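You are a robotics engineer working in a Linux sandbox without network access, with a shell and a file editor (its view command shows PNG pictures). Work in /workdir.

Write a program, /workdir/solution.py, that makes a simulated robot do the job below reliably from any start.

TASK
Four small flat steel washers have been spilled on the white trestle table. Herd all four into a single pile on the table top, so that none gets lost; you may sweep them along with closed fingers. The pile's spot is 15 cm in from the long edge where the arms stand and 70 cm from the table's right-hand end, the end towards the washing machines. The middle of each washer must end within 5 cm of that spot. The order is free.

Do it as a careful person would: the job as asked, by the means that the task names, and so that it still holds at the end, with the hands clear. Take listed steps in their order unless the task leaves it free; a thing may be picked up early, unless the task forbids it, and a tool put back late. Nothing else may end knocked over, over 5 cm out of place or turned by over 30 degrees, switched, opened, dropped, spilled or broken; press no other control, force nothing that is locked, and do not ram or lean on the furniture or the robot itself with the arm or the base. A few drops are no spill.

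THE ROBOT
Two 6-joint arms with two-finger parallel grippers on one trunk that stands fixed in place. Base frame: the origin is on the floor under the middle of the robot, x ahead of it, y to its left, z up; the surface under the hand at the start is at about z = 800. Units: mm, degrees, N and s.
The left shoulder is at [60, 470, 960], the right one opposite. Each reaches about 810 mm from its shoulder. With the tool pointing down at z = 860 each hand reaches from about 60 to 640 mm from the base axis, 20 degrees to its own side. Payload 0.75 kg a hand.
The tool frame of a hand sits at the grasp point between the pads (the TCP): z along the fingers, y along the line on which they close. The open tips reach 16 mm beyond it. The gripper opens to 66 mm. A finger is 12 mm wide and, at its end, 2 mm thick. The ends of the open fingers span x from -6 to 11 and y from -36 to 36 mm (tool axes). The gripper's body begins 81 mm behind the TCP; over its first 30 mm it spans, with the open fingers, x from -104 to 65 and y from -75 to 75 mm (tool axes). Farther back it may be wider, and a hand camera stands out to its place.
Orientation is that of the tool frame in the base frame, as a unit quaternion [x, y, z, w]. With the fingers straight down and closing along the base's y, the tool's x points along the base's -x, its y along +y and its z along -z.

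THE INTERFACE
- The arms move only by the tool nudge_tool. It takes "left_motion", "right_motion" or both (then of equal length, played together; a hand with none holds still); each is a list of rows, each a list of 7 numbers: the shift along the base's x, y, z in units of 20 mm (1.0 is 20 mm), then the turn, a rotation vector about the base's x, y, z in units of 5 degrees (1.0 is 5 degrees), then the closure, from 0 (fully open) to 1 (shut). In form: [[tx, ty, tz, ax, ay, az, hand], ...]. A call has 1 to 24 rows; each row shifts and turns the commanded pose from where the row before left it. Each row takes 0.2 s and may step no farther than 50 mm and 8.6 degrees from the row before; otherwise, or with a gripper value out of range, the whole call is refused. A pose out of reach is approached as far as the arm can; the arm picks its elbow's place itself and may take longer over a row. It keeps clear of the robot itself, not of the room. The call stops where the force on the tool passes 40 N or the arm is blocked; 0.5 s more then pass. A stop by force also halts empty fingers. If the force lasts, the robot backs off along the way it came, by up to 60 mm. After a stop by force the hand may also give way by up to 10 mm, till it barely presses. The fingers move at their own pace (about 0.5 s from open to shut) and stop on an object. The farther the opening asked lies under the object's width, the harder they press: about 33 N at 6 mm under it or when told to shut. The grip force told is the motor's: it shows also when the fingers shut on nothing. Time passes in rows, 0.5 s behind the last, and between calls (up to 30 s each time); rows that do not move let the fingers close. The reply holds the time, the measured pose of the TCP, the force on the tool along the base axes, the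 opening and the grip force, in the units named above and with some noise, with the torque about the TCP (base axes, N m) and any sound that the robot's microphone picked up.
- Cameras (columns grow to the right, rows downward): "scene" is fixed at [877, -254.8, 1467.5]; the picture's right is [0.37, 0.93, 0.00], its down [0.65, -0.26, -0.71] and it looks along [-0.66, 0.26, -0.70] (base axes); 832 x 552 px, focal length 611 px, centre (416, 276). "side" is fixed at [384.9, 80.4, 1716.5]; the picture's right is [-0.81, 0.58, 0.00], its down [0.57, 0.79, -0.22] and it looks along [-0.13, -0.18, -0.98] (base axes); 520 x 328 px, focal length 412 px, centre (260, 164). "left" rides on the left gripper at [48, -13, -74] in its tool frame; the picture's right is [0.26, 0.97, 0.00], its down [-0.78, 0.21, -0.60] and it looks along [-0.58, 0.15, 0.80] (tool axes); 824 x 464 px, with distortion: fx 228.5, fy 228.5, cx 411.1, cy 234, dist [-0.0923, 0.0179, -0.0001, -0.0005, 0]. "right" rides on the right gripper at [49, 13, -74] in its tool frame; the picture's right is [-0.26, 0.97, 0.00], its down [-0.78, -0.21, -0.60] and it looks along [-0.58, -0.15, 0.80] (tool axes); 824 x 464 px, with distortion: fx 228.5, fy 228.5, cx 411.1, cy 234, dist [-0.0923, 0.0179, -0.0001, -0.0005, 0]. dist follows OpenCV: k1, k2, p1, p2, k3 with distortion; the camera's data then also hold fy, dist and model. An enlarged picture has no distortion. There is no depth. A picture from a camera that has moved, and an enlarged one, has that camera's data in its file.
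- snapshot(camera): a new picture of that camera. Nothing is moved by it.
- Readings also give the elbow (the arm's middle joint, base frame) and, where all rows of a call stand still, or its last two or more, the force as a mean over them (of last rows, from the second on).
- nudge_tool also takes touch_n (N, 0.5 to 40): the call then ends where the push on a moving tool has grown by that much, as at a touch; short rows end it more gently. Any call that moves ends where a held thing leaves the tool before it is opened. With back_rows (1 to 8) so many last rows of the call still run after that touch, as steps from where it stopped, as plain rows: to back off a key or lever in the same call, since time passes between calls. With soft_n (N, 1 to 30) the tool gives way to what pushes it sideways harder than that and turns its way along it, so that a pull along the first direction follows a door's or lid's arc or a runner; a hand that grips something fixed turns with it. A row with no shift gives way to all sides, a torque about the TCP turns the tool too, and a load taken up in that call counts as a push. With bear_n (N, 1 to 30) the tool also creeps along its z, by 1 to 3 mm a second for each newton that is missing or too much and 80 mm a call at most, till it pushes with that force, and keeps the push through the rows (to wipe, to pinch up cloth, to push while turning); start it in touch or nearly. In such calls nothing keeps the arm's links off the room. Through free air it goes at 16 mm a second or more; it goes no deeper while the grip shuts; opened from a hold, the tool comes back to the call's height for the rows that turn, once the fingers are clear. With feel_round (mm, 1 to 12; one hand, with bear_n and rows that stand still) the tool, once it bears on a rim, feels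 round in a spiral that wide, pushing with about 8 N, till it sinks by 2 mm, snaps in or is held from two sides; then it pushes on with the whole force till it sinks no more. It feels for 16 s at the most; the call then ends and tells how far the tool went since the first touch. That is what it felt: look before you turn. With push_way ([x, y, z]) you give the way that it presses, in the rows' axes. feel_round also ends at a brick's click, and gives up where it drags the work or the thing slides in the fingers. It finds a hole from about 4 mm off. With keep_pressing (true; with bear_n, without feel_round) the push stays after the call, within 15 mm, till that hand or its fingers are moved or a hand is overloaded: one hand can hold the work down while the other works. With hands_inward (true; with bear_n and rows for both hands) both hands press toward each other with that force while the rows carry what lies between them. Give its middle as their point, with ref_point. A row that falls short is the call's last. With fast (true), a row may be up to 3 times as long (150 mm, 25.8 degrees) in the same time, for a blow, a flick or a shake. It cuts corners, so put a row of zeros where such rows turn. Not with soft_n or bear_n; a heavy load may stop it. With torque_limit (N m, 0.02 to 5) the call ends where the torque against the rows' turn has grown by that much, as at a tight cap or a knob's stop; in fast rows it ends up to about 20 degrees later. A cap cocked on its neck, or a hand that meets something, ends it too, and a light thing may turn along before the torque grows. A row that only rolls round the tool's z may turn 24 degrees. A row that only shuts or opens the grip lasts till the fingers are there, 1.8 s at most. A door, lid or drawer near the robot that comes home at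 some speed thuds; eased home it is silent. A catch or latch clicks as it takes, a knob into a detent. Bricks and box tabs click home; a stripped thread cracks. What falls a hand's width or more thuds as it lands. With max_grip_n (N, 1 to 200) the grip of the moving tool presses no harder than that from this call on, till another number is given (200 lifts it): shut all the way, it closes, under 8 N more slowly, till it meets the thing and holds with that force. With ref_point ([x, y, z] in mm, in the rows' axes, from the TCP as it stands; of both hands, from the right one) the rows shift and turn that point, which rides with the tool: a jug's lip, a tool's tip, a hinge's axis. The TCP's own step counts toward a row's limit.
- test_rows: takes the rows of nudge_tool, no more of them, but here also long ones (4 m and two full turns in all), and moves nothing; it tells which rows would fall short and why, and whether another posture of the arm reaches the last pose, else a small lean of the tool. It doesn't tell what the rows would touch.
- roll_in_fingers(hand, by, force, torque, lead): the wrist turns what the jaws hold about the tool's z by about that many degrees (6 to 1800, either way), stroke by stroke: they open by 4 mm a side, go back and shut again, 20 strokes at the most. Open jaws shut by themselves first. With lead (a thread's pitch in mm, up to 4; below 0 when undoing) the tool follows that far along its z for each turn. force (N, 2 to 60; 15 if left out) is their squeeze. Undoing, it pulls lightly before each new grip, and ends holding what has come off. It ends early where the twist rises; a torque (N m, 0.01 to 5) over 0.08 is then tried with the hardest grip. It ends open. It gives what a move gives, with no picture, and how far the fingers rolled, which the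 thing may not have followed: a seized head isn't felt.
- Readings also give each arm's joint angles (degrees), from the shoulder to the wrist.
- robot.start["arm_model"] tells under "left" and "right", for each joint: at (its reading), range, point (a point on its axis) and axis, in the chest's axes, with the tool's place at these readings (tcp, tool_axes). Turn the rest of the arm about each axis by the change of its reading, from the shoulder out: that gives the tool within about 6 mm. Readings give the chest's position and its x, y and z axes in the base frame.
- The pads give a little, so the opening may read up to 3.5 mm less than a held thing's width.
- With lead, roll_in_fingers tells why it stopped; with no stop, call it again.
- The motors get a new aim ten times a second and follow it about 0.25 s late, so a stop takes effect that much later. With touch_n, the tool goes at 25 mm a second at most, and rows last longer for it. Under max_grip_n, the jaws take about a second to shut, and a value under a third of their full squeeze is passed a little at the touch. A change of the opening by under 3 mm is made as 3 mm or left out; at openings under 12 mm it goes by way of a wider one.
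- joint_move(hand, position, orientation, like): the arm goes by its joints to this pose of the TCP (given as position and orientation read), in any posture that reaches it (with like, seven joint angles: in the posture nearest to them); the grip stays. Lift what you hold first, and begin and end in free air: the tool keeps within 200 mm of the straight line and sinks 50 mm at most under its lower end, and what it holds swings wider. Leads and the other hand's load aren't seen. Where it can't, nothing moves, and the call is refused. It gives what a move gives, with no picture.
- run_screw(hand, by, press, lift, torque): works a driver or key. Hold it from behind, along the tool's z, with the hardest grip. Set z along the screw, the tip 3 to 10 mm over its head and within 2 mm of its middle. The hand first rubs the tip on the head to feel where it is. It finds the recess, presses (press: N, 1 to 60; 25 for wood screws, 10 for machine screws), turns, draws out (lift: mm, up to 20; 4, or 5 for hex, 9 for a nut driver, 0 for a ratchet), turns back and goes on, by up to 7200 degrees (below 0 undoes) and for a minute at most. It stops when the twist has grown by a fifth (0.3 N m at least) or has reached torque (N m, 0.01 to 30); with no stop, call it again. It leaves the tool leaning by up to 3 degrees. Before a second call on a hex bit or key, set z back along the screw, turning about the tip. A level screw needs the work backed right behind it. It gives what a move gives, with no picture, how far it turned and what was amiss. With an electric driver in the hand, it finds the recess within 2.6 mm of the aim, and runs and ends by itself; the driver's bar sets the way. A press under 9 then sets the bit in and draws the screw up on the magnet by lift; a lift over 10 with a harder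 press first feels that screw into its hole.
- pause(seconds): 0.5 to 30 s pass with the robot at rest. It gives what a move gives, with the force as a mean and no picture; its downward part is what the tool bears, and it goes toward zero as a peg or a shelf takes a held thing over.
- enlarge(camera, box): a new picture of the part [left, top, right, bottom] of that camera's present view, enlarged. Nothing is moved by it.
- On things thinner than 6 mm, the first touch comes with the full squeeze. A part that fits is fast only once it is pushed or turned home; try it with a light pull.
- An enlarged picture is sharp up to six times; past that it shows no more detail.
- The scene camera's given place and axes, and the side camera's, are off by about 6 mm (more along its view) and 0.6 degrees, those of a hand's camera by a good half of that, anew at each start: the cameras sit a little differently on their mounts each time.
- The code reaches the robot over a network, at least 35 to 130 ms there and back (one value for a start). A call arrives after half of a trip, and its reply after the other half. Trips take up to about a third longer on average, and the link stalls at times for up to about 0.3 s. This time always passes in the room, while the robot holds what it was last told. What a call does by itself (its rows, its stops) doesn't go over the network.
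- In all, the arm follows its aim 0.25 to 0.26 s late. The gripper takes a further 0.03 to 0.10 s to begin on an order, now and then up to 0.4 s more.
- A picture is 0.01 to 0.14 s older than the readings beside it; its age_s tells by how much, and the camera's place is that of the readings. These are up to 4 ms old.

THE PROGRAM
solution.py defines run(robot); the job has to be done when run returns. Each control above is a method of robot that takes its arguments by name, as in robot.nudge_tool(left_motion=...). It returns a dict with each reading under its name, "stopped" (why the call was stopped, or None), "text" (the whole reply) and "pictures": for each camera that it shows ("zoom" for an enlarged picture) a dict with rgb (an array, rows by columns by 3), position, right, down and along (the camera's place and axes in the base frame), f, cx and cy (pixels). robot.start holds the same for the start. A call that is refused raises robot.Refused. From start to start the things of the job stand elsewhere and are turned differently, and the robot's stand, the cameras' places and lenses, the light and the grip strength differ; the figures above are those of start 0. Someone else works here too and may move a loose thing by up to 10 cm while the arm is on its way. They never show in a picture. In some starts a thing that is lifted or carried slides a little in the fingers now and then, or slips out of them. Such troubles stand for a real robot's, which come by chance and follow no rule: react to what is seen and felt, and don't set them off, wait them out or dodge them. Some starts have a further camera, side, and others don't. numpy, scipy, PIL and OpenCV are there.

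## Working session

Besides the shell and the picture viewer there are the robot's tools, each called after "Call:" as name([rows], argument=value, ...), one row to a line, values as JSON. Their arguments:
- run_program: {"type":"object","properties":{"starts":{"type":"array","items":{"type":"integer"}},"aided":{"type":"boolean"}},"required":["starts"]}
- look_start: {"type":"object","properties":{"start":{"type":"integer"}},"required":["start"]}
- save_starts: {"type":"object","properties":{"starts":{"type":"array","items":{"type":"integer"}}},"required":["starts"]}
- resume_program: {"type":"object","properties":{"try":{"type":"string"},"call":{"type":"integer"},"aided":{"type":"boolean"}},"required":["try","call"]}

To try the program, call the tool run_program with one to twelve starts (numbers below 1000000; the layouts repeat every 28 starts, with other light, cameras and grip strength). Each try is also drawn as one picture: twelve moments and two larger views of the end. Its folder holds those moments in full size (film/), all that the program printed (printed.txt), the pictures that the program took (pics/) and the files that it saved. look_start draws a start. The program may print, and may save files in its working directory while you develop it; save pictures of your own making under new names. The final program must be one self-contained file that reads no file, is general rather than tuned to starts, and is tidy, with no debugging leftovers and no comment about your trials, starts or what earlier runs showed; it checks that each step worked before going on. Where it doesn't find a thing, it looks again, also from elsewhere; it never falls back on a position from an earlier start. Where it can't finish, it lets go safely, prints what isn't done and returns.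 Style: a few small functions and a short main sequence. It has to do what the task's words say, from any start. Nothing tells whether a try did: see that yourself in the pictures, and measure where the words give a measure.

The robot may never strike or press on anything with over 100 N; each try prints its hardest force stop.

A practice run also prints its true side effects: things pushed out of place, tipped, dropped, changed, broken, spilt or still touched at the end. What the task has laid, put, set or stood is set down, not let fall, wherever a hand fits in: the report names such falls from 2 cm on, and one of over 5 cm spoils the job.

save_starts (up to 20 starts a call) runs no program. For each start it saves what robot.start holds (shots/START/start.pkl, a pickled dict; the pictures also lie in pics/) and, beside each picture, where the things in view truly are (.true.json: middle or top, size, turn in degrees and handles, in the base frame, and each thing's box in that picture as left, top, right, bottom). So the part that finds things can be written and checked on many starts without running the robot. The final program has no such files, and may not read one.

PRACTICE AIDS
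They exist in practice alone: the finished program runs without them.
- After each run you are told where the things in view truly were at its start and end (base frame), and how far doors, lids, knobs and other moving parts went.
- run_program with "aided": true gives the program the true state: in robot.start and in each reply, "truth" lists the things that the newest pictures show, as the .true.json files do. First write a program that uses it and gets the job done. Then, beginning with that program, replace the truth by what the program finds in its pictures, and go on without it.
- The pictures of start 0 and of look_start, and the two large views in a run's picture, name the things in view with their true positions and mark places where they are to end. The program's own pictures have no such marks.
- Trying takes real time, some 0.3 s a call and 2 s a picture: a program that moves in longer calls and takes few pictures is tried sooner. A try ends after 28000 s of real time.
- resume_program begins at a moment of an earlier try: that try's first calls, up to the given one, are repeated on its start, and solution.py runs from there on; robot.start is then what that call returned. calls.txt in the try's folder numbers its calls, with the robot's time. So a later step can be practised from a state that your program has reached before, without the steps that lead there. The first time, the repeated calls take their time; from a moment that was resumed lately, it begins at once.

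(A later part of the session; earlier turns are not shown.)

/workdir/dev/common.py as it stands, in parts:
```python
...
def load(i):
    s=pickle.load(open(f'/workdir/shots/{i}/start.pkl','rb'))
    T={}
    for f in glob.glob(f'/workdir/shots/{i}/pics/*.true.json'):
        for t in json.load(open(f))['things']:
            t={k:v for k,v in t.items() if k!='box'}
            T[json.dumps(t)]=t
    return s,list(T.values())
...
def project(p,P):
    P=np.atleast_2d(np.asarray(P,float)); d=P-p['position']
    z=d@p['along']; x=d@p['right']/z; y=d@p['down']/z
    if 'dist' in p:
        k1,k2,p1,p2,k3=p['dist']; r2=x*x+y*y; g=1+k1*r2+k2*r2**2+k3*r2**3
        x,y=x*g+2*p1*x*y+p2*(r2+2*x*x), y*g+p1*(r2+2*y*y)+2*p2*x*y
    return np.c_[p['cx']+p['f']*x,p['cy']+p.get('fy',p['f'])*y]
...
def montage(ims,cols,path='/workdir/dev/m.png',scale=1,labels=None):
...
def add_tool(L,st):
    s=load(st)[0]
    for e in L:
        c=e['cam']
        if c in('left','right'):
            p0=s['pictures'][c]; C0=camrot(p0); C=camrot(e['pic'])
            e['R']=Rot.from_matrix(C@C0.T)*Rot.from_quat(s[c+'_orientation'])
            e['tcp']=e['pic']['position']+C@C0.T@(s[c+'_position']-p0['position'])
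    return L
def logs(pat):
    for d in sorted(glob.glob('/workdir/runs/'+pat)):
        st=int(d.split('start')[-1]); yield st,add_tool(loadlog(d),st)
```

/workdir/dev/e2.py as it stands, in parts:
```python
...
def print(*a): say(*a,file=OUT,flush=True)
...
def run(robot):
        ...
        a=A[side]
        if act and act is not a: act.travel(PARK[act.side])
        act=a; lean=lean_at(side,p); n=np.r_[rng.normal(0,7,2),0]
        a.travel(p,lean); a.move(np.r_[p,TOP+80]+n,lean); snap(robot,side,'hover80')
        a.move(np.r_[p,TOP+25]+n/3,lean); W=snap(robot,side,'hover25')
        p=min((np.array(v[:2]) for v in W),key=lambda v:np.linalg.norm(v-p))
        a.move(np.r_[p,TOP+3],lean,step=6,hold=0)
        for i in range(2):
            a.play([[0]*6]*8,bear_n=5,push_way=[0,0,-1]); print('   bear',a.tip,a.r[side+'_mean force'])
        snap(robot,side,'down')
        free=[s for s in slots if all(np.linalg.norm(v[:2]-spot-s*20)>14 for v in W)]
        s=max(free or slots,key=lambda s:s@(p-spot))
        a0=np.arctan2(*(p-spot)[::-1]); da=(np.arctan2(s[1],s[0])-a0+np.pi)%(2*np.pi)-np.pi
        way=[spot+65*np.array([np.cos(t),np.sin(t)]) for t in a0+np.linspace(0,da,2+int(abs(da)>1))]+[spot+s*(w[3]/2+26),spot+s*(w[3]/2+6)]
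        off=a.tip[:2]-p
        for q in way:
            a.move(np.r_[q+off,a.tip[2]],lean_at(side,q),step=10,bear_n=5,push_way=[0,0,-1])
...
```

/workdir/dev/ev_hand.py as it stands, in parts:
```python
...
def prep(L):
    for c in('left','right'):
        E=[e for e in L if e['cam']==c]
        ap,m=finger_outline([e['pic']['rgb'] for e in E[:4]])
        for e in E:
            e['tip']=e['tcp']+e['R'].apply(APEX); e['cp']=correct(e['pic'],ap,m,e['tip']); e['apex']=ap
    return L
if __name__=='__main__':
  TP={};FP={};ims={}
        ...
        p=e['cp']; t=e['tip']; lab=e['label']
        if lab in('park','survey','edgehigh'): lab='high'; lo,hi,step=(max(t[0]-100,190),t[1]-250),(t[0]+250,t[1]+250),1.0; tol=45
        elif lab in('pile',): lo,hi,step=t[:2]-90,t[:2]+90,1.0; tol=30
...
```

```bash
cd /workdir; cat > dev/sol.py <<'E'
"""Herd four flat washers into one pile on the white trestle table.

The shut fingers press on a washer and slide it along the top, under the eye of the hand's
camera. The right hand measures the table and makes the pile, so that its errors cancel; the
left hand brings in what lies beyond its reach. Lengths are in mm, in the base frame.
"""
import cv2
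import numpy as np
from numpy.linalg import norm
from scipy import ndimage
from scipy.spatial.transform import Rotation

WASHERS = 4
SPOT_FROM_CORNER = np.array([150, 700])  # from the near edge and from the right-hand end
PILE_RADIUS = 38                         # what counts as piled; the task allows 50
RING_RADIUS = 65                         # a washer passes the pile at this distance
SLOTS = np.array([(1, 1), (1, -1), (-1, -1), (-1, 1)]) / np.sqrt(2)
ROUNDS = 6

TOP = 800                                # the table top
FACE = TOP + 2                           # the upper face of a washer
HOVER = TOP + 80                         # the fingertip's height for a close look
HIGH = TOP + 220                         # its height for travel, over all things on the table
RIM_RADII, HOLE_RADIUS = (9, 20), 3.6
LIKELY, SURE = 0.45, 0.55                # washer scores

DOWN = Rotation.from_quat([0, 1, 0, 0])
APEX = np.array([7, 0, 17])              # the fingertip's corner that the camera sees, tool frame
BODY, WRIST = 98, 217                    # how far these lie behind the fingertip
PRESS = {"bear_n": 5, "push_way": [0, 0, -1]}
# For the left hand, mirrored for the right one. A hand parks at its last lookout.
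SHOULDER = np.array([60, 470])
LOOKOUTS = np.array([(240, 110), (430, 190), (300, 380)])


class Trouble(Exception):
    """A step did not work."""


def unit(vector):
    return vector / max(norm(vector), 1e-9)


# ---------------------------------------------------------------- seeing

def camera_axes(picture):
    return np.array([picture["right"], picture["down"], picture["along"]])


def top_view(picture, low, high, step, z):
    """The level plane at z as seen from above (rows along x), and which cells are in view."""
    x, y = np.meshgrid(*(np.arange(a, b, step) for a, b in zip(low, high)), indexing="ij")
    rays = (np.dstack([x, y, np.full(x.shape, z)]) - picture["position"]) @ camera_axes(picture).T
    flat = rays[..., :2] / np.maximum(rays[..., 2:], 1)
    k1, k2 = picture.get("dist", (0, 0))[:2]
    square = (flat ** 2).sum(2, keepdims=True)
    pixels = picture["f"] * flat * (1 + k1 * square + k2 * square ** 2)
    pixels = (pixels + (picture["cx"], picture["cy"])).astype("f4")
    size = np.array(picture["rgb"].shape[1::-1])
    seen = (rays[..., 2] > 1) & ((pixels > 1) & (pixels < size - 2)).all(2)
    if "fingers" in picture:
        seen &= cv2.remap(picture["fingers"], pixels, None, cv2.INTER_NEAREST) == 0
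    view = cv2.remap(picture["rgb"].astype("f4"), pixels, None, cv2.INTER_CUBIC,
                     borderMode=cv2.BORDER_REPLICATE)
    return view.clip(0), seen


def edge_field(view, seen):
    """For each cell, the doubled angle of its edge as a complex number, of size 1 when clear."""
    along_x, along_y = np.gradient(cv2.GaussianBlur(view, (0, 0), 0.8), axis=(0, 1))
    slope = along_x + 1j * along_y
    energy = ndimage.gaussian_filter((abs(slope) ** 2).sum(2), 0.7)
    noise = max(np.median(energy[seen]), 0.3)
    return seen * ndimage.gaussian_filter((slope ** 2).sum(2), 0.7) / (energy + 2 * noise)


def ring_votes(edges, seen, radius):
    """For a circle of radius (in cells) about each cell: the share on an edge, and in view."""
    span = np.arange(-int(radius) - 2, int(radius) + 3)
    offset = span[:, None] + 1j * span
    ring = np.exp(-2 * (abs(offset) - radius) ** 2)
    ring /= ring.sum()
    radial = ring * np.exp(2j * np.angle(offset))
    real, imag, visible = (
        cv2.filter2D(image.astype("f4"), -1, kernel.astype("f4"), borderType=cv2.BORDER_CONSTANT)
        for image, kernel in ((edges.real, radial.real), (edges.imag, radial.imag), (seen, ring)))
    return real + imag, visible


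def lies_on_white(view, seen, cell, radius):
    """Whether the cells on a circle about this one mostly show the bare table."""
    ring = np.zeros(seen.shape, "u1")
    cv2.circle(ring, (int(cell[1]), int(cell[0])), int(radius), 1)
    around = view[seen & (ring > 0)].min(1)
    return len(around) > 0 and np.median(around) > 0.6 * np.percentile(view[seen].min(1), 75)


def find_washers(picture, low, high):
    """Rows of x, y, radius and score for whatever has a washer's rim and hole."""
    step = np.clip(0.8 * (picture["position"][2] - TOP) / picture["f"], 0.5, 1.5)
    view, seen = top_view(picture, low, high, step, FACE)
    if not seen.any():
        return np.empty((0, 4))
    edges = edge_field(view, seen)
    hole, hole_seen = ring_votes(edges, seen, HOLE_RADIUS / step)
    hole = ndimage.maximum_filter(hole, 3)
    radii = np.arange(*RIM_RADII, 0.7 * step)
    scores = np.array([(rim + hole / 2) / (np.maximum(rim_seen, 0.5) + hole_seen / 2)
                       for rim, rim_seen in (ring_votes(edges, seen, r / step) for r in radii)])
    score, radius = scores.max(0), radii[scores.argmax(0)]
    peaks = (score > LIKELY) & (score == ndimage.maximum_filter(score, 2 * int(12 / step) + 1))
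    return np.array([(*(low + step * np.array(cell)), radius[cell], score[cell])
                     for cell in zip(*peaks.nonzero())
                     if lies_on_white(view, seen, cell, (radius[cell] + 5) / step)]).reshape(-1, 4)


def find_border(picture, tip, axis):
    """Where the white top begins along x (axis 0) or y (axis 1), level with the tip, or None."""
    height = picture["position"][2] - TOP
    low = picture["position"][:2] - height * np.array([0.2, 0.5])
    step = height / 150
    view, seen = top_view(picture, low, low + height * np.array([0.8, 1]), step, TOP)
    shade = np.log(ndimage.median_filter(view.min(2), 5) + 10)
    if axis:
        shade, seen = shade.T, seen.T
    seen = (seen[4:] & seen[:-4]).astype(float)
    rise = seen * np.clip((shade[4:] - shade[:-4]) / 0.12, -1, 1)
    rows, columns = np.indices(rise.shape)
    aside = columns + (low - tip[:2])[1 - axis] / step
    votes = []
    for slant in np.linspace(-0.2, 0.2, 41):
        rising, visible = (ndimage.map_coordinates(image, [rows + slant * aside, columns], order=1)
                           for image in (rise, seen))
        votes.append(rising.mean(1) / np.maximum(visible.mean(1), 0.4))
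    votes = ndimage.uniform_filter1d(np.array(votes), 3).max(0)
    lines = np.flatnonzero((votes > 0.8) & (votes == ndimage.maximum_filter1d(votes, 9)))
    return low[axis] + step * (lines[-1] + 2) if len(lines) else None


def find_tall(pictures, low, high):
    """Places where no picture sees the table through the air 80 mm above it."""
    step, clear = 4, False
    for picture in pictures:
        view, seen = top_view(picture, low, high, step, TOP + 80)
        if seen.any():
            tint = view / np.maximum(np.percentile(view[seen], 75, axis=0), 1)
            clear = clear | (seen & (tint.min(2) > 0.55) & (np.ptp(tint, axis=2) < 0.12))
    tall = ndimage.binary_opening(ndimage.median_filter(~clear, 5), np.ones((7, 7)))
    return low + 2 * step * np.argwhere(tall[::2, ::2])


def find_fingers(pictures, expected):
    """The mask of what stays dark in all pictures of a hand's camera, and its apex pixel."""
    shades = [cv2.GaussianBlur(picture["rgb"].max(2), (0, 0), 1) for picture in pictures]
    dark = np.all([shade < 0.5 * np.percentile(shade, 85) for shade in shades], axis=0)
    labels, _ = ndimage.label(ndimage.binary_opening(dark, np.ones((3, 3))))
    mask = np.maximum.accumulate(labels == np.bincount(labels[labels > 0], minlength=1).argmax())
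    rows, columns = mask.nonzero()
    apex = np.array([columns[rows < rows[0] + 2].mean(), rows[0]])
    if norm(apex - expected) > 45:
        raise Trouble("a hand's camera does not show the fingertips")
    return cv2.dilate(mask.astype("u1"), np.ones((7, 7))), apex


# ---------------------------------------------------------------- moving

def choose_lean(point, shoulder, tall):
    """The hand's axis, up from a fingertip at point: in reach and clear of the tall places.

    It leans a little towards its camera, so that the corner which that sees touches first.
    """
    lean = np.mgrid[-0.68:0.69:0.04, -0.68:0.69:0.04].reshape(2, -1).T
    up = np.sqrt(1 - (lean ** 2).sum(1))
    axes = np.c_[lean, up]
    lowest = BODY * up - np.max(lean @ np.array([(-65, 0), (104, 0), (0, 75), (0, -75)]).T, axis=1)
    stretch = norm(point + WRIST * axes - (*shoulder, 960), axis=1)
    near = tall[norm(tall - point[:2], axis=1) < 250, None]
    body = point[:2] + BODY * lean + (20, 0)
    gap = (abs(near - body) - (85, 75) * np.sqrt(1 - lean ** 2)).max(2).min(0, initial=np.inf)
    cost = ((10 * norm(lean - (-0.2, 0), axis=1)) ** 2 + (np.maximum(stretch - 540, 0) / 15) ** 2
            + (np.maximum(35 - gap, 0) / 3) ** 2)
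    return axes[np.where(lowest > 28, cost, np.inf).argmin()]


def tip_offset(rotation):
    """From the TCP to the point of the fingertip's 12 mm wide end that touches first."""
    forward_lean = -rotation.apply([0, 0, 1])[0]
    return rotation.apply(APEX - (np.interp(forward_lean, (-0.1, 0.1), (0, 12)), 0, 0))


class Arm:
    """An arm with shut fingers, moved by its fingertip, and the camera on its hand."""

    def __init__(self, robot, side):
        self.robot, self.side, self.reading = robot, side, robot.start
        mirror = (1, 1) if side == "left" else (1, -1)
        self.shoulder, self.lookouts = SHOULDER * mirror, LOOKOUTS * mirror
        self.tall = np.empty((0, 2))
        self.fingers = self.camera_shift = None
        picture = robot.start["pictures"][side]
        self.apex_in_camera = camera_axes(picture) @ (
            self.position + self.rotation.apply(APEX) - picture["position"])

    @property
    def position(self):
        return np.array(self.reading[f"{self.side}_position"])

    @property
    def rotation(self):
        return Rotation.from_quat(self.reading[f"{self.side}_orientation"])

    @property
    def tip(self):
        return self.position + tip_offset(self.rotation)

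    def play(self, row=(0,) * 6, count=0, still=1, **options):
        rows = [[*map(float, row), 1.0]] * count + [[0.0] * 6 + [1.0]] * still
        self.reading = self.robot.nudge_tool(**{f"{self.side}_motion": rows}, **options)
        if self.reading["stopped"]:
            raise Trouble(f"the {self.side} arm was stopped: {self.reading['stopped']}")

    def move(self, xy, z, step=35, **options):
        """Take the fingertip straight to a point, in rows of at most step."""
        point = np.array([*xy[:2], z], float)
        axis = choose_lean(point, self.shoulder, self.tall)
        goal = Rotation.from_rotvec(unit(np.cross((0, 0, 1), axis)) * np.arccos(axis[2])) * DOWN
        shift = point - tip_offset(goal) - self.position
        turn = (goal * self.rotation.inv()).as_rotvec(degrees=True)
        count = int(max(norm(shift) / step, norm(turn) / 5)) + 1
        self.play(np.r_[shift / 20, turn / 5] / count, count, **options)

    def rise(self, z):
        """Go straight up to z; friction holds the arm back, so it may take several goes."""
        xy = self.tip[:2]
        for _ in range(4):
            if self.tip[2] > z - 15:
                return
            self.move(xy, z)
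        raise Trouble(f"the {self.side} hand does not rise")

    def travel(self, xy):
        self.rise(HIGH)
        self.move(xy, HIGH)

    def park(self):
        if norm(self.tip - (*self.lookouts[-1], HIGH)) > 40:
            self.travel(self.lookouts[-1])

    def anchor(self, picture):
        """The picture with its camera shifted so that the fingertip is seen where it is read."""
        position = picture["position"] + self.camera_shift @ camera_axes(picture)
        return dict(picture, position=position, fingers=self.fingers)

    def look(self):
        return self.anchor(snapshot(self.robot, self.side))

    def survey(self, shift):
        """Pictures from the lookouts, which also tell where the camera sees the fingertip."""
        self.play(still=3)
        if self.reading[f"{self.side}_gripper_width"] > 4:
            raise Trouble(f"the {self.side} fingers do not shut")
        pictures = []
        for xy in self.lookouts:
            self.travel(xy + shift)
            pictures.append(snapshot(self.robot, self.side))
        self.park()
        apex, focal = self.apex_in_camera, pictures[0]["f"]
        centre = np.array([pictures[0]["cx"], pictures[0]["cy"]])
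        if self.fingers is None:
            self.fingers, pixel = find_fingers(pictures, centre + focal * apex[:2] / apex[2])
            ray = unit(np.r_[pixel - centre, focal])
            self.camera_shift = apex - ray * (ray @ apex)
        return [self.anchor(picture) for picture in pictures]


def snapshot(robot, camera):
    return robot.snapshot(camera=camera)["pictures"][camera]


# ---------------------------------------------------------------- the job

def measure_border(arm, axis, lookouts):
    """Find a border of the table from above, then measure it from close by."""
    for xy in np.array(lookouts, float):
        arm.travel(xy)
        rough = find_border(arm.look(), arm.tip, axis)
        if rough is None:
            continue
        xy[axis] = rough + (20, 0)[axis]
        arm.travel(xy)
        arm.move(xy, TOP + 55)
        fine = find_border(arm.look(), arm.tip, axis)
        if fine is not None and abs(fine - rough) < 40:
            return fine
    raise Trouble(f"the table's {('near edge', 'right-hand end')[axis]} was not found")


def measure_spot(arm):
    edge = measure_border(arm, 0, [(240, -100), (330, -160), (200, -40)])
    end = measure_border(arm, 1, [(edge + 240, y) for y in (-740, -620, -860)])
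    arm.park()
    return np.array([edge, end]) + SPOT_FROM_CORNER


def list_strays(pictures, spot, low, high, count):
    """The count places off the pile where the pictures best agree on a washer, nearest first."""
    found = np.vstack([find_washers(picture, low, high) for picture in pictures])
    found = found[norm(found[:, :2] - spot, axis=1) > PILE_RADIUS]
    places = []
    while len(found) and len(places) < count:
        apart = norm(found[:, None, :2] - found[:, :2], axis=2)
        weights = (apart < 22) * (found[:, 3] - LIKELY)
        best = weights.sum(1).argmax()
        places.append(np.average(found[:, :2], axis=0, weights=weights[best]))
        found = found[apart[best] > 22]
    return sorted(places, key=lambda place: norm(place - spot))


def washers_near(arm, xy, reach, touching=False):
    """The washers that the hand's camera shows within reach of xy, nearest first."""
    picture = arm.look()
    if touching:
        picture["position"][2] += FACE - arm.tip[2]
    found = find_washers(picture, xy - reach - 25, xy + reach + 25)
    distance = norm(found[:, :2] - xy, axis=1)
    return [found[i] for i in distance.argsort() if distance[i] < reach and found[i, 3] > SURE]


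def washer_near(arm, xy, reach, touching=False):
    found = washers_near(arm, xy[:2], reach, touching)
    if not found:
        raise Trouble(f"no washer is seen near ({xy[0]:.0f}, {xy[1]:.0f})")
    return found[0]


def pin(arm, place, spot):
    """Press the fingertip on the middle of the washer near place; returns that washer."""
    arm.travel(place)
    arm.move(place, HOVER)
    washer = washer_near(arm, place, 70)
    if norm(washer[:2] - spot) < PILE_RADIUS - 8:
        raise Trouble("the washer found is in the pile already")
    for _ in range(4):
        arm.move(washer, TOP + 35)
        washer = washer_near(arm, washer, 40)
        if norm(washer[:2] - arm.tip[:2]) > 10:
            continue
        arm.move(washer, TOP + 8, step=6)
        arm.play(still=8, **PRESS)
        washer = washer_near(arm, washer, 30, touching=True)
        if norm(washer[:2] - arm.tip[:2]) < washer[2] / 2:
            return washer
        arm.rise(TOP + 60)
    raise Trouble("the fingertip did not come down on the washer")


def slide(arm, washer, waypoints):
    """Slide the pinned washer through the waypoints in short legs; returns where it ends."""
    for waypoint in waypoints:
        legs = int(norm(waypoint - washer[:2]) / 80) + 1
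        for aim in np.linspace(washer[:2], waypoint, legs + 1)[1:]:
            arm.move(arm.tip[:2] + aim - washer[:2], arm.tip[2], step=10, **PRESS)
            washer = washer_near(arm, arm.tip, washer[2], touching=True)
    arm.rise(HOVER)
    return washer[:2]


def way_to_slot(washer, spot, pile):
    """Waypoints round the pile and into the handiest free one of four slots about the spot."""
    bearing = unit(washer[:2] - spot)
    slot = max(SLOTS, key=lambda slot: slot @ bearing + min(
        [25] + [norm(spot + 20 * slot - other[:2]) for other in pile]))
    start = np.arctan2(bearing[1], bearing[0])
    sweep = np.angle(complex(*slot) / complex(*bearing))
    angles = start + np.linspace(0, sweep, int(abs(sweep) / 0.9) + 2)
    ring = spot + RING_RADIUS * np.c_[np.cos(angles), np.sin(angles)]
    return [*ring, spot + (washer[2] + 24) * slot, spot + (washer[2] + 5) * slot]


def herd(left, right, place, spot, pile):
    """Bring the washer near place into the pile."""
    if norm(place - right.shoulder) > max(640, norm(place - left.shoulder)):
        right.park()
        washer = pin(left, place, spot)
        bearing = unit(washer[:2] - spot)
        to_midline = -spot[1] / max(bearing[1], 0.3)
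        place = slide(left, washer, [spot + bearing * max(to_midline, RING_RADIUS)])
    left.park()
    washer = pin(right, place, spot)
    slide(right, washer, way_to_slot(washer, spot, pile))


def count_pile(left, right, spot):
    """The washers in the pile, by a close look with the right hand."""
    left.park()
    if norm(right.tip[:2] - spot) > RING_RADIUS:
        right.travel(spot)
    right.rise(HOVER)
    right.move(spot, HOVER)
    return washers_near(right, spot, PILE_RADIUS)


def attempt(robot, step, *arguments):
    """Do a step that may fail, and tell if it does."""
    try:
        return step(*arguments)
    except (Trouble, robot.Refused) as trouble:
        print(f"{step.__name__}: {trouble}")
        return None


def survey(robot, left, right, shift):
    """Pictures of the table from both hands' lookouts and from the fixed cameras."""
    right.park()
    pictures = left.survey(shift) + right.survey(shift)
    fixed = [camera for camera in robot.start["pictures"] if camera not in ("left", "right")]
    return pictures + [snapshot(robot, camera) for camera in fixed]


def run(robot):
    left, right = Arm(robot, "left"), Arm(robot, "right")
    spot, pile = None, []
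    for lap in range(ROUNDS):
        shift = 15 * lap * np.array([np.cos(2 * lap), np.sin(2 * lap)])
        pictures = attempt(robot, survey, robot, left, right, shift)
        if pictures and spot is None:
            spot = attempt(robot, measure_spot, right)
        if not pictures or spot is None:
            continue
        low, high = spot - (160, 450), spot + (350, 450)
        left.tall = right.tall = find_tall(pictures, low, high)
        for place in list_strays(pictures, spot, low, high, WASHERS - len(pile) + lap):
            attempt(robot, herd, left, right, place, spot, pile)
            pile = attempt(robot, count_pile, left, right, spot) or []
            if len(pile) >= WASHERS:
                break
        if len(pile) >= WASHERS:
            break
    for arm in (left, right):
        attempt(robot, arm.park)
    if len(pile) >= WASHERS:
        print("Done: all four washers lie in the pile.")
    else:
        print(f"Not done: only {len(pile)} of the {WASHERS} washers were seen in the pile.")
E
cat > dev/ev_sol.py <<'E'
import sys,time; sys.path.insert(0,'/workdir/dev')
from common import *; from ev_hand import prep
import sol
np.set_printoptions(precision=2,suppress=True,linewidth=200)
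sol.LIKELY=0.3
TP={};FP={}
for st,L in logs('00[67]*'):
    prep(L)
    for n,e in enumerate(L):
        if 'cp' not in e or e['label'] not in('hover80','after80','pile','hover25','down','dragged'): continue
        p=e['cp']; t=e['tip']; lab=e['label']
        reach,tol={'pile':(70,30),'hover80':(70,22),'after80':(60,22),'hover25':(40,17),'down':(30,17),'dragged':(30,17)}[lab]
        if lab in('down','dragged'): p['position']=p['position']+(0,0,802-t[2])
        lo,hi=t[:2]-reach-25,t[:2]+reach+25
        D=sol.find_washers(p,lo,hi); used=np.zeros(len(D),bool); W=np.array(e['W'])
        for w in W:
            if np.linalg.norm(w[:2]-t[:2])>(reach-10 if lab not in('down','dragged','hover25') else 14): continue
            d=np.linalg.norm(D[:,:2]-w[:2],axis=1); c=np.nonzero((d<tol)&~used)[0]
            if len(c): k=c[np.argmax(D[c,3]-d[c]*0.012-abs(D[c,2]-w[3]/2)*.04)]; used[k]=True; TP.setdefault(lab,[]).append((st,n,w[3],*(D[k,:2]-w[:2]),*D[k,2:]))
            else: TP.setdefault(lab,[]).append((st,n,w[3],0,0,0,0))
        FP.setdefault(lab,[]).extend((st,n,*d,np.linalg.norm(W[:,:2]-d[:2],axis=1).min()) for d in D[~used] if np.linalg.norm(d[:2]-t[:2])<reach and np.linalg.norm(W[:,:2]-d[:2],axis=1).min()>12)
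for lab in TP:
    T=np.array(TP[lab]);F=np.array(FP[lab]).reshape(-1,7)
    print('==',lab,len(T),'score',np.percentile(T[:,6],[1,5,10,25,50]),'err',T[:,3:5].mean(0),T[:,3:5].std(0),'r',np.percentile(T[:,5]*2/T[:,2],[5,50,95]))
    print(T[np.argsort(T[:,6])[:5]])
    print('FP',len(F)); print(F[np.argsort(-F[:,5])[:5]])
E
time python3 dev/ev_sol.py
```

```text
== hover80 62 score [0.45 0.67 0.71 0.77 0.8 ] err [-1.77  1.53] [4.95 7.55] r [0.92 1.   1.06]
[[ 8.   24.   22.    3.05  0.04  9.    0.35]
 [10.   12.   34.   -2.05  2.63 15.46  0.52]
 [ 6.   18.   22.   -1.33 -0.05 11.23  0.65]
 [15.   25.   22.   -3.28 -8.99 11.27  0.67]
 [ 7.   18.   34.   -5.63 17.66 18.02  0.68]]
FP 41
[[  63.     30.    433.43  250.84   18.84    0.76   40.53]
 [   7.     30.    434.11  242.69   12.12    0.76   41.45]
 [  11.     24.    436.32  153.37    9.92    0.66   59.94]
 [   7.     42.    435.25 -104.4     9.86    0.54   32.6 ]
 [  11.     30.    432.27 -100.16   18.51    0.5    28.11]]
== hover25 50 score [0.34 0.7  0.73 0.76 0.85] err [-1.07  1.14] [3.03 5.47] r [0.93 0.99 1.13]
[[11.   37.   34.    0.    0.    0.    0.  ]
 [ 8.   19.   34.    1.12 -0.84 17.05  0.68]
 [10.   13.   34.   -0.75  1.31 16.    0.68]
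 [ 7.   37.   22.   -3.58 13.99 12.85  0.71]
 [ 7.   19.   34.   -3.26 11.82 18.1   0.72]]
FP 20
[[  11.     37.    254.19 -341.12   15.65    0.92   17.66]
 [  58.     13.    363.29 -138.71   12.5     0.53   34.31]
 [  11.     13.    279.3    11.83   11.45    0.42   31.34]
 [  11.     31.    384.37  -94.61    9.      0.38   28.14]
 [  11.     43.    293.85  -86.82    9.      0.37   32.37]]
== down 55 score [0.54 0.64 0.69 0.75 0.81] err [-1.42  0.5 ] [2.39 4.49] r [0.87 1.01 1.2 ]
[[ 6.   38.   22.    3.06 -2.98 13.55  0.52]
 [10.   32.   22.   -1.29  0.86 10.75  0.56]
 [58.   20.   22.   -1.15  3.69 10.05  0.6 ]
 [ 6.   32.   22.   -0.27  1.14 11.45  0.65]
 [ 7.   38.   22.   -1.   10.81 12.5   0.68]]
FP 5
[[   5.     32.    259.7   164.88    9.      0.52   31.68]
 [   6.     20.    287.54  148.37    9.      0.49   13.5 ]
 [   3.     32.    291.16  163.04   13.55    0.45   22.88]
 [   5.     20.    271.35 -156.49    9.      0.32   29.99]
 [   8.     20.    252.44 -161.     11.1     0.31   27.47]]
== dragged 44 score [0.   0.08 0.58 0.72 0.79] err [-1.58  1.03] [2.11 4.67] r [0.12 0.98 1.1 ]
[[ 0.   22.   22.    0.    0.    0.    0.  ]
 [ 3.   33.   22.    0.    0.    0.    0.  ]
 [ 6.   39.   22.    0.    0.    0.    0.  ]
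 [58.   21.   22.   -1.16  3.95  9.    0.55]
 [10.   33.   22.    3.1   2.74 12.15  0.58]]
FP 15
[[ 63.    39.   325.34 -55.32  16.7    0.82  13.51]
 [  7.    39.   326.05 -53.7   18.8    0.79  14.58]
 [ 16.    15.   411.52 -24.22   9.     0.45  60.57]
 [  7.    45.   362.85 -60.24   9.     0.45  28.7 ]
 [  7.    51.   369.3  -71.78   9.     0.44  27.3 ]]
== after80 136 score [0.5  0.66 0.69 0.76 0.85] err [-1.38  1.44] [3.37 8.01] r [0.92 0.97 1.04]
[[10.   16.   34.   -2.29  0.15 15.39  0.42]
 [ 0.   35.   34.   -5.33  5.63  9.36  0.45]
 [ 0.   35.   28.   -3.12 -0.49 14.4   0.59]
 [16.   28.   28.   -2.5   7.33 10.15  0.59]
 [ 8.   28.   28.    0.99 -3.26 10.94  0.61]]
FP 33
[[ 11.    46.   368.7  -49.47   9.     0.59  12.59]
 [ 11.    16.   359.28 -69.62  13.42   0.53  35.48]
 [ 11.    34.   367.2  -83.82  10.97   0.51  20.77]
 [ 58.    16.   359.14   9.19   9.     0.48  38.24]
 [  6.    28.   358.93 -17.33  12.91   0.46  30.24]]
== pile 48 score [0.   0.   0.   0.64 0.75] err [-0.63  0.07] [8.14 9.68] r [0.   0.93 1.01]
[[11. 48. 22.  0.  0.  0.  0.]
 [ 5. 42. 22.  0.  0.  0.  0.]
 [63. 42. 34.  0.  0.  0.  0.]
 [63. 42. 22.  0.  0.  0.  0.]
 [ 7. 53. 34.  0.  0.  0.  0.]]
FP 7
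[[  7.    53.   361.23  -2.14  14.59   0.89  30.62]
 [ 63.    42.   330.43 -11.22  10.55   0.86  28.83]
 [ 11.    48.   325.85 -17.05   9.     0.86  24.74]
 [ 63.    42.   362.62  -5.67  14.44   0.85  28.37]
 [  7.    53.   323.55  -7.85  10.6    0.83  32.28]]
real	2m14.759s
user	2m11.620s
sys	0m0.938s
```

```bash
cd /workdir; cat > /tmp/a.py <<'E'
import sys,time; sys.path.insert(0,'/workdir/dev')
from common import *; from ev_hand import prep
import sol
sol.LIKELY=0.3
cases=[(8,24),(10,12),(63,30),(7,30),(11,24),(0,22),(3,33),(6,39),(10,16),(0,35),(6,38),(10,32),(58,20),(11,46),(16,28),(5,32),(58,13),(58,21)]
ims=[];labs=[]
for st,L in logs('00[67]*'):
    if not any(c[0]==st for c in cases): continue
    prep(L)
    for s,n in cases:
        if s!=st: continue
        e=L[n]; p=e['cp']; t=e['tip']; lab=e['label']
        if lab in('down','dragged'): p['position']=p['position']+(0,0,802-t[2])
        R=90 if '80' in lab else 50; lo,hi=t[:2]-R,t[:2]+R; k=R/130
        D=sol.find_washers(p,lo,hi); v,seen=sol.top_view(p,lo,hi,k,802); v[~seen]*=0.5; v=v.clip(0,255).astype('u1')
        for d in D: c=tuple(int(x) for x in ((d[:2]-lo)/k)[::-1]); cv2.putText(v,f'{d[3]:.2f}',(c[0]+15,c[1]-15),0,0.4,(0,160,0)); cv2.circle(v,c,2,(0,160,0))
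        for w in e['W']: cv2.circle(v,tuple(int(x) for x in ((w[:2]-lo)/k)[::-1]),1,(255,0,0))
        ims.append(v);labs.append(f'{st} {n} {lab}')
montage(ims,6,labels=labs)
E
python3 /tmp/a.py
```

```text
(no output)
```

View /workdir/dev/m.png

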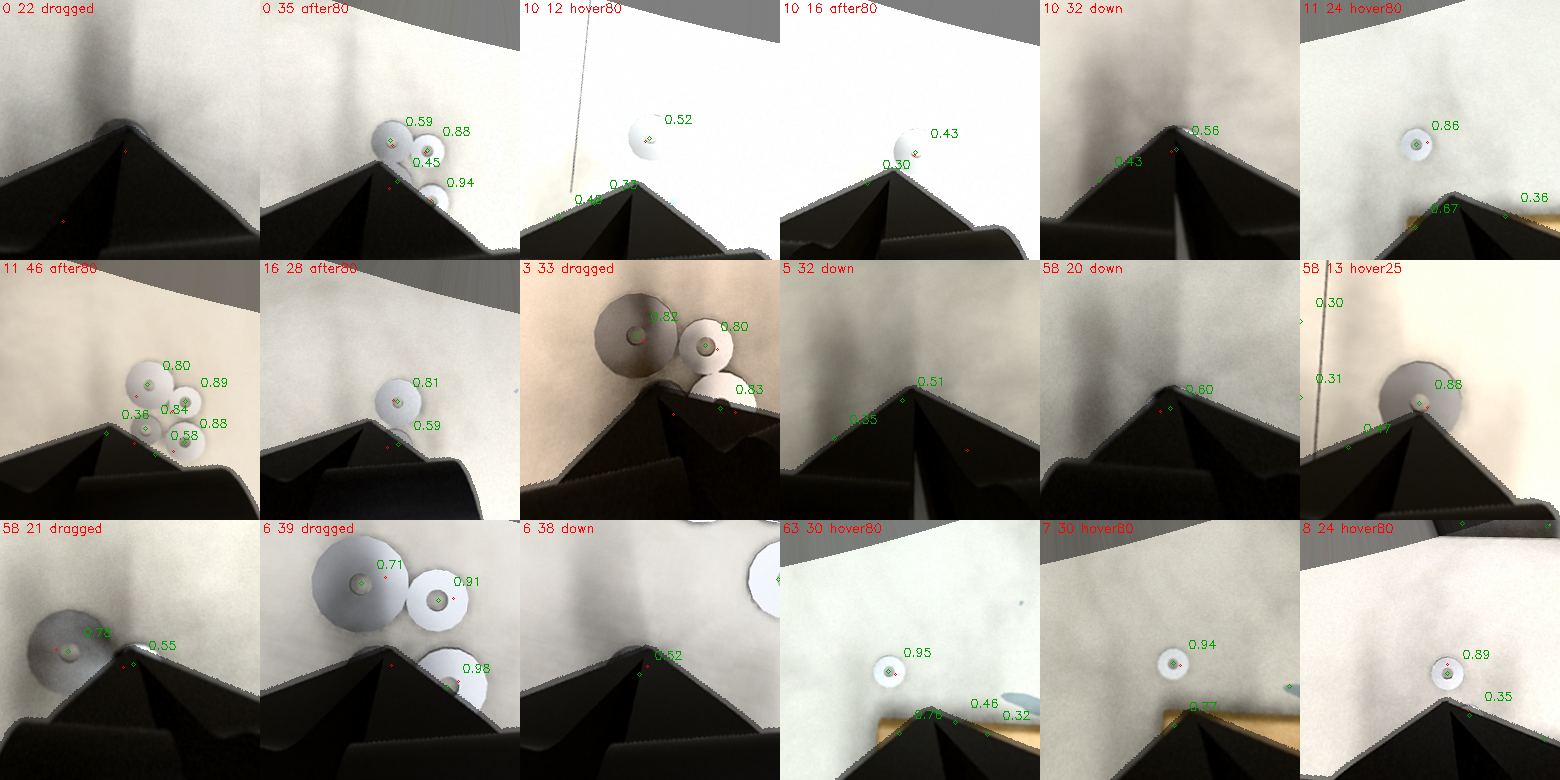

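```bash
cd /workdir; cat > dev/ev2.py <<'E'
import sys,time; sys.path.insert(0,'/workdir/dev')
from common import *; from ev_hand import prep
import sol
from scipy import ndimage
def feats(picture,low,high):
    step = np.clip(0.8 * (picture["position"][2] - 800) / picture["f"], 0.5, 1.5)
    view, seen = sol.top_view(picture, low, high, step, 802)
    if not seen.any(): return np.empty((0,8))
    edges = sol.edge_field(view, seen)
    hole, hs = sol.ring_votes(edges, seen, 3.6 / step); hole = ndimage.maximum_filter(hole, 3)
    radii = np.arange(9,20, 0.7 * step)
    R=np.array([sol.ring_votes(edges, seen, r / step) for r in radii]); k=R[:,0].argmax(0); rim=R[:,0].max(0)
    score=(2*rim+hole)/3
    peaks = (score > 0.2) & (score == ndimage.maximum_filter(score, 2 * int(12 / step) + 1))
    out=[]; white=np.percentile(view[seen].min(1), 75)
    for c in zip(*peaks.nonzero()):
        ring = np.zeros(seen.shape, "u1"); cv2.circle(ring, (int(c[1]), int(c[0])), int((radii[k[c]]+5)/step), 1)
        a = view[seen & (ring > 0)].min(1); 
        out.append((*(low+step*np.array(c)),radii[k[c]],rim[c],hole[c],R[k[c],1][c],np.median(a)/white if len(a) else 0,np.percentile(a,15)/white if len(a) else 0))
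    return np.array(out).reshape(-1,8)
if __name__=='__main__':
  out=[]
  for st,L in logs('00[67]*'):
    prep(L); tb=L[0]['table']; spot=np.array([tb[0]-250,tb[1]-25.])
    for n,e in enumerate(L):
        lab=e['label']; p=e.get('cp',e['pic'])
        if lab in('park','survey','edgehigh'): lo,hi=spot-(160,450),spot+(350,450); lab='high' if 'cp' in e else e['cam']
        elif lab in('hover80','after80'): t=e['tip']; lo,hi=t[:2]-95,t[:2]+95; lab='80'
        elif lab=='hover25': t=e['tip']; lo,hi=t[:2]-65,t[:2]+65
        else: continue
        W=np.array(e['W']); vis=np.array([sol.top_view(p,w[:2]-w[3]/2-4,w[:2]+w[3]/2+4,1,802)[1].mean()*np.all((w[:2]>lo+20)&(w[:2]<hi-20)) for w in W])
        out.append((st,n,lab,feats(p,lo,hi),W,vis,p['position']))
  pickle.dump(out,open('/tmp/feats.pkl','wb'))
E
time python3 dev/ev2.py
cat > /tmp/b.py <<'E'
import sys; sys.path.insert(0,'/workdir/dev')
from common import *
np.set_printoptions(precision=2,suppress=True,linewidth=200)
O=pickle.load(open('/tmp/feats.pkl','rb')); ims=[];labs=[]
for lab,tol in(('high',45),('scene',30),('side',25),('80',22),('hover25',19)):
    im=np.full((420,420,3),255,'u1')
    for v in np.arange(0,1.01,.2): cv2.line(im,(int(v*400),0),(int(v*400),420),(220,220,220)); cv2.line(im,(0,400-int(v*400)),(420,400-int(v*400)),(220,220,220))
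    miss=0;tot=0
    for st,n,l,D,W,vis,pos in O:
        if l!=lab: continue
        kind=np.zeros(len(D),int)
        for w,v in zip(W,vis):
            d=np.linalg.norm(D[:,:2]-w[:2],axis=1); c=np.nonzero((d<tol)&(kind==0))[0]; tot+=v>.95
            if len(c): k=c[np.argmax(D[c,3]+D[c,4]/2-d[c]*0.012)]; kind[k]=1 if v>.95 else 2
            elif v>.95: miss+=1
        for d,k in zip(D,kind):
            if k==2 or (k==0 and d[6]<0.6): continue
            cv2.circle(im,(int(d[3]*400),400-int(d[4]*400)),2,((255,0,0) if d[7]>.55 else (255,190,120)) if k==0 else ((0,160,0) if d[7]>.55 else (0,0,255)),-1)
    ims.append(im);labs.append(f'{lab} miss {miss}/{tot}')
montage(ims,3,labels=labs)
E
python3 /tmp/b.py
```

```text
real	3m19.114s
user	3m14.459s
sys	0m4.026s
```

View /workdir/dev/m.png

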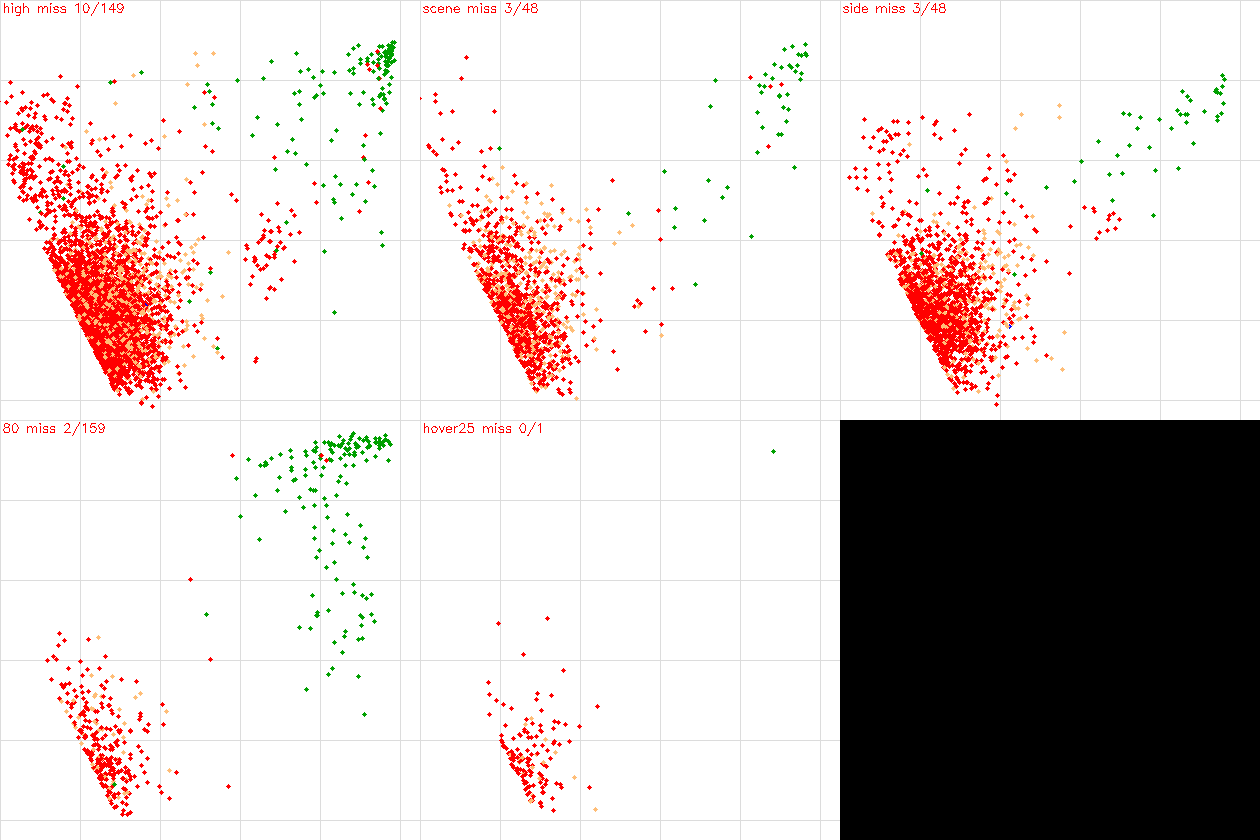

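```bash
cd /workdir; python3 - <<'E'
s=open('dev/sol.py').read()
a=s.index('def ring_votes'); b=s.index('def lies_on_white')
s=s[:a]+'''def ring_votes(edges, radius):
    """For each cell, the share of a circle about it (radius in cells) that runs along an edge."""
    span = np.arange(-int(radius) - 2, int(radius) + 3)
    offset = span[:, None] + 1j * span
    ring = np.exp(-2 * (abs(offset) - radius) ** 2)
    radial = ring / ring.sum() * np.exp(2j * np.angle(offset))
    return sum(cv2.filter2D(part(edges).astype("f4"), -1, part(radial).astype("f4"),
                            borderType=cv2.BORDER_CONSTANT) for part in (np.real, np.imag))


'''+s[b:]
a=s.index('def find_washers'); b=s.index('def find_border')
s=s[:a]+'''def find_washers(picture, low, high, least):
    """Rows of x, y, radius and score (least to 1) for whatever has a washer's rim and hole."""
    step = np.clip(0.8 * (picture["position"][2] - TOP) / picture["f"], 0.5, 1.5)
    view, seen = top_view(picture, low, high, step, FACE)
    if not seen.any():
        return np.empty((0, 4))
    edges = edge_field(view, seen)
    radii = np.arange(*RIM_RADII, 0.7 * step)
    rims = np.array([ring_votes(edges, radius / step) for radius in radii])
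    hole = ndimage.maximum_filter(ring_votes(edges, HOLE_RADIUS / step), 3)
    score, radius = (2 * rims.max(0) + hole) / 3, radii[rims.argmax(0)]
    peaks = (score > least) & (score == ndimage.maximum_filter(score, 2 * int(12 / step) + 1))
    return np.array([(*(low + step * np.array(cell)), radius[cell], score[cell])
                     for cell in zip(*peaks.nonzero())
                     if lies_on_white(view, seen, cell, (radius[cell] + 5) / step)]).reshape(-1, 4)


'''+s[b:]
s=s.replace("LIKELY, SURE = 0.45, 0.55                # washer scores","FAR, CLOSE, PINNED = 0.5, 0.42, 0.25     # least score of a washer from afar, close by, half hidden")
s=s.replace("find_washers(picture, low, high) for","find_washers(picture, low, high, FAR) for").replace("found[:, 3] - LIKELY","found[:, 3] - FAR")
s=s.replace("found = find_washers(picture, xy - reach - 25, xy + reach + 25)","found = find_washers(picture, xy - reach - 25, xy + reach + 25, PINNED if touching else CLOSE)")
s=s.replace(" if distance[i] < reach and found[i, 3] > SURE]"," if distance[i] < reach]")
open('dev/sol.py','w').write(s)
E
cat > dev/harness.py <<'E'


# ---- development log
import pickle, sys
np.set_printoptions(precision=2, suppress=True, linewidth=200)
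_OUT = open('out.txt', 'w'); _LOG = []; _S = {}
def _log(*a): _OUT.write(' '.join(map(str, a)) + '\n'); _OUT.flush()
def _truth(r):
    W = [(*t['centre'], t['size'][0]) for t in r.get('truth', []) if 'washer' in t['name']]
    return np.array(W).reshape(-1, 4)
def _stack():
    f = sys._getframe(2); n = []
    while f and f.f_code.co_name != 'run':
        if f.f_code.co_name not in ('attempt', 'g', 'look', 'snapshot', 'washers_near', 'washer_near', 'play', 'move'): n.append(f.f_code.co_name)
        f = f.f_back
    return '/'.join(n[::-1])
class _Spy:
    def __init__(s, r): s.r, s.start, s.Refused = r, r.start, r.Refused
    def snapshot(s, camera):
        r = s.r.snapshot(camera=camera); p = dict(r['pictures'][camera]); p['png'] = cv2.imencode('.png', p.pop('rgb'))[1]
        _S['W'] = _truth(r); _LOG.append(dict(label=_stack(), cam=camera, pic=p, W=_S['W'], table=_S.get('table')))
        return r
    def nudge_tool(s, **k):
        r = s.r.nudge_tool(**k); _S['t'] = r['time_s']; _S['n'] = _S.get('n', 0) + 1
        return r
_move = Arm.move
def g(self, xy, z, *a, **k):
    try: _move(self, xy, z, *a, **k)
    finally: _log('   ', _stack(), self.side, np.array([*xy[:2], z]).round(), 'err', (self.tip - (*xy[:2], z)).round(1), 'lean', -self.rotation.apply([0, 0, 1])[:2], 'F', np.round(self.reading[self.side + '_ft_force']))
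Arm.move = g
_near = washers_near
def g(arm, xy, reach, touching=False):
    f = _near(arm, xy, reach, touching); W = _S['W']; e = _LOG[-1]
    e.update(tip=arm.tip, found=f, shift=arm.camera_shift, fingers=cv2.imencode('.png', arm.fingers)[1], touching=touching, xy=xy, reach=reach)
    _log(len(_LOG) - 1, e['label'], 'tip', arm.tip.round(1), 'found', [w.round(2).tolist() for w in f], 'true', W[norm(W[:, :2] - xy, axis=1) < reach + 25][:, [0, 1, 3]].tolist())
    return f
washers_near = g
_strays = list_strays
def g(*a):
    f = _strays(*a); _S['laps'] = _S.get('laps', 0) + 1; _log('STRAYS', np.round(f).tolist(), 'true', _S['W'][:, :2].tolist()); return f
list_strays = g
_spot = measure_spot
def measure_spot(a):
    f = _S['spot'] = _spot(a); _log('SPOT', f, _S.get('table')); return f
_run = run
def run(robot):
    T = [t for t in robot.start.get('truth', []) if 'top' in t]
    if T: _S['table'] = T[0]['top']
    try: _run(_Spy(robot))
    finally: pickle.dump(_LOG, open('log.pkl', 'wb'))
    if T:
        spot = np.array([T[0]['top'][0] - 250, T[0]['top'][1] - 25.]); W = _truth(robot.snapshot(camera='scene'))
        line = f"RESULT {norm(W[:, :2] - spot, axis=1).round()} spot err {(_S.get('spot', 0) - spot).round()} laps {_S.get('laps')} t {_S['t']} calls {_S['n']} pics {len(_LOG)}"
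        print(line); _log(line)
E
cat dev/sol.py dev/harness.py > solution.py; python3 -c "import ast;ast.parse(open('solution.py').read())"; rm -f out.txt
```

```text
(no output)
```

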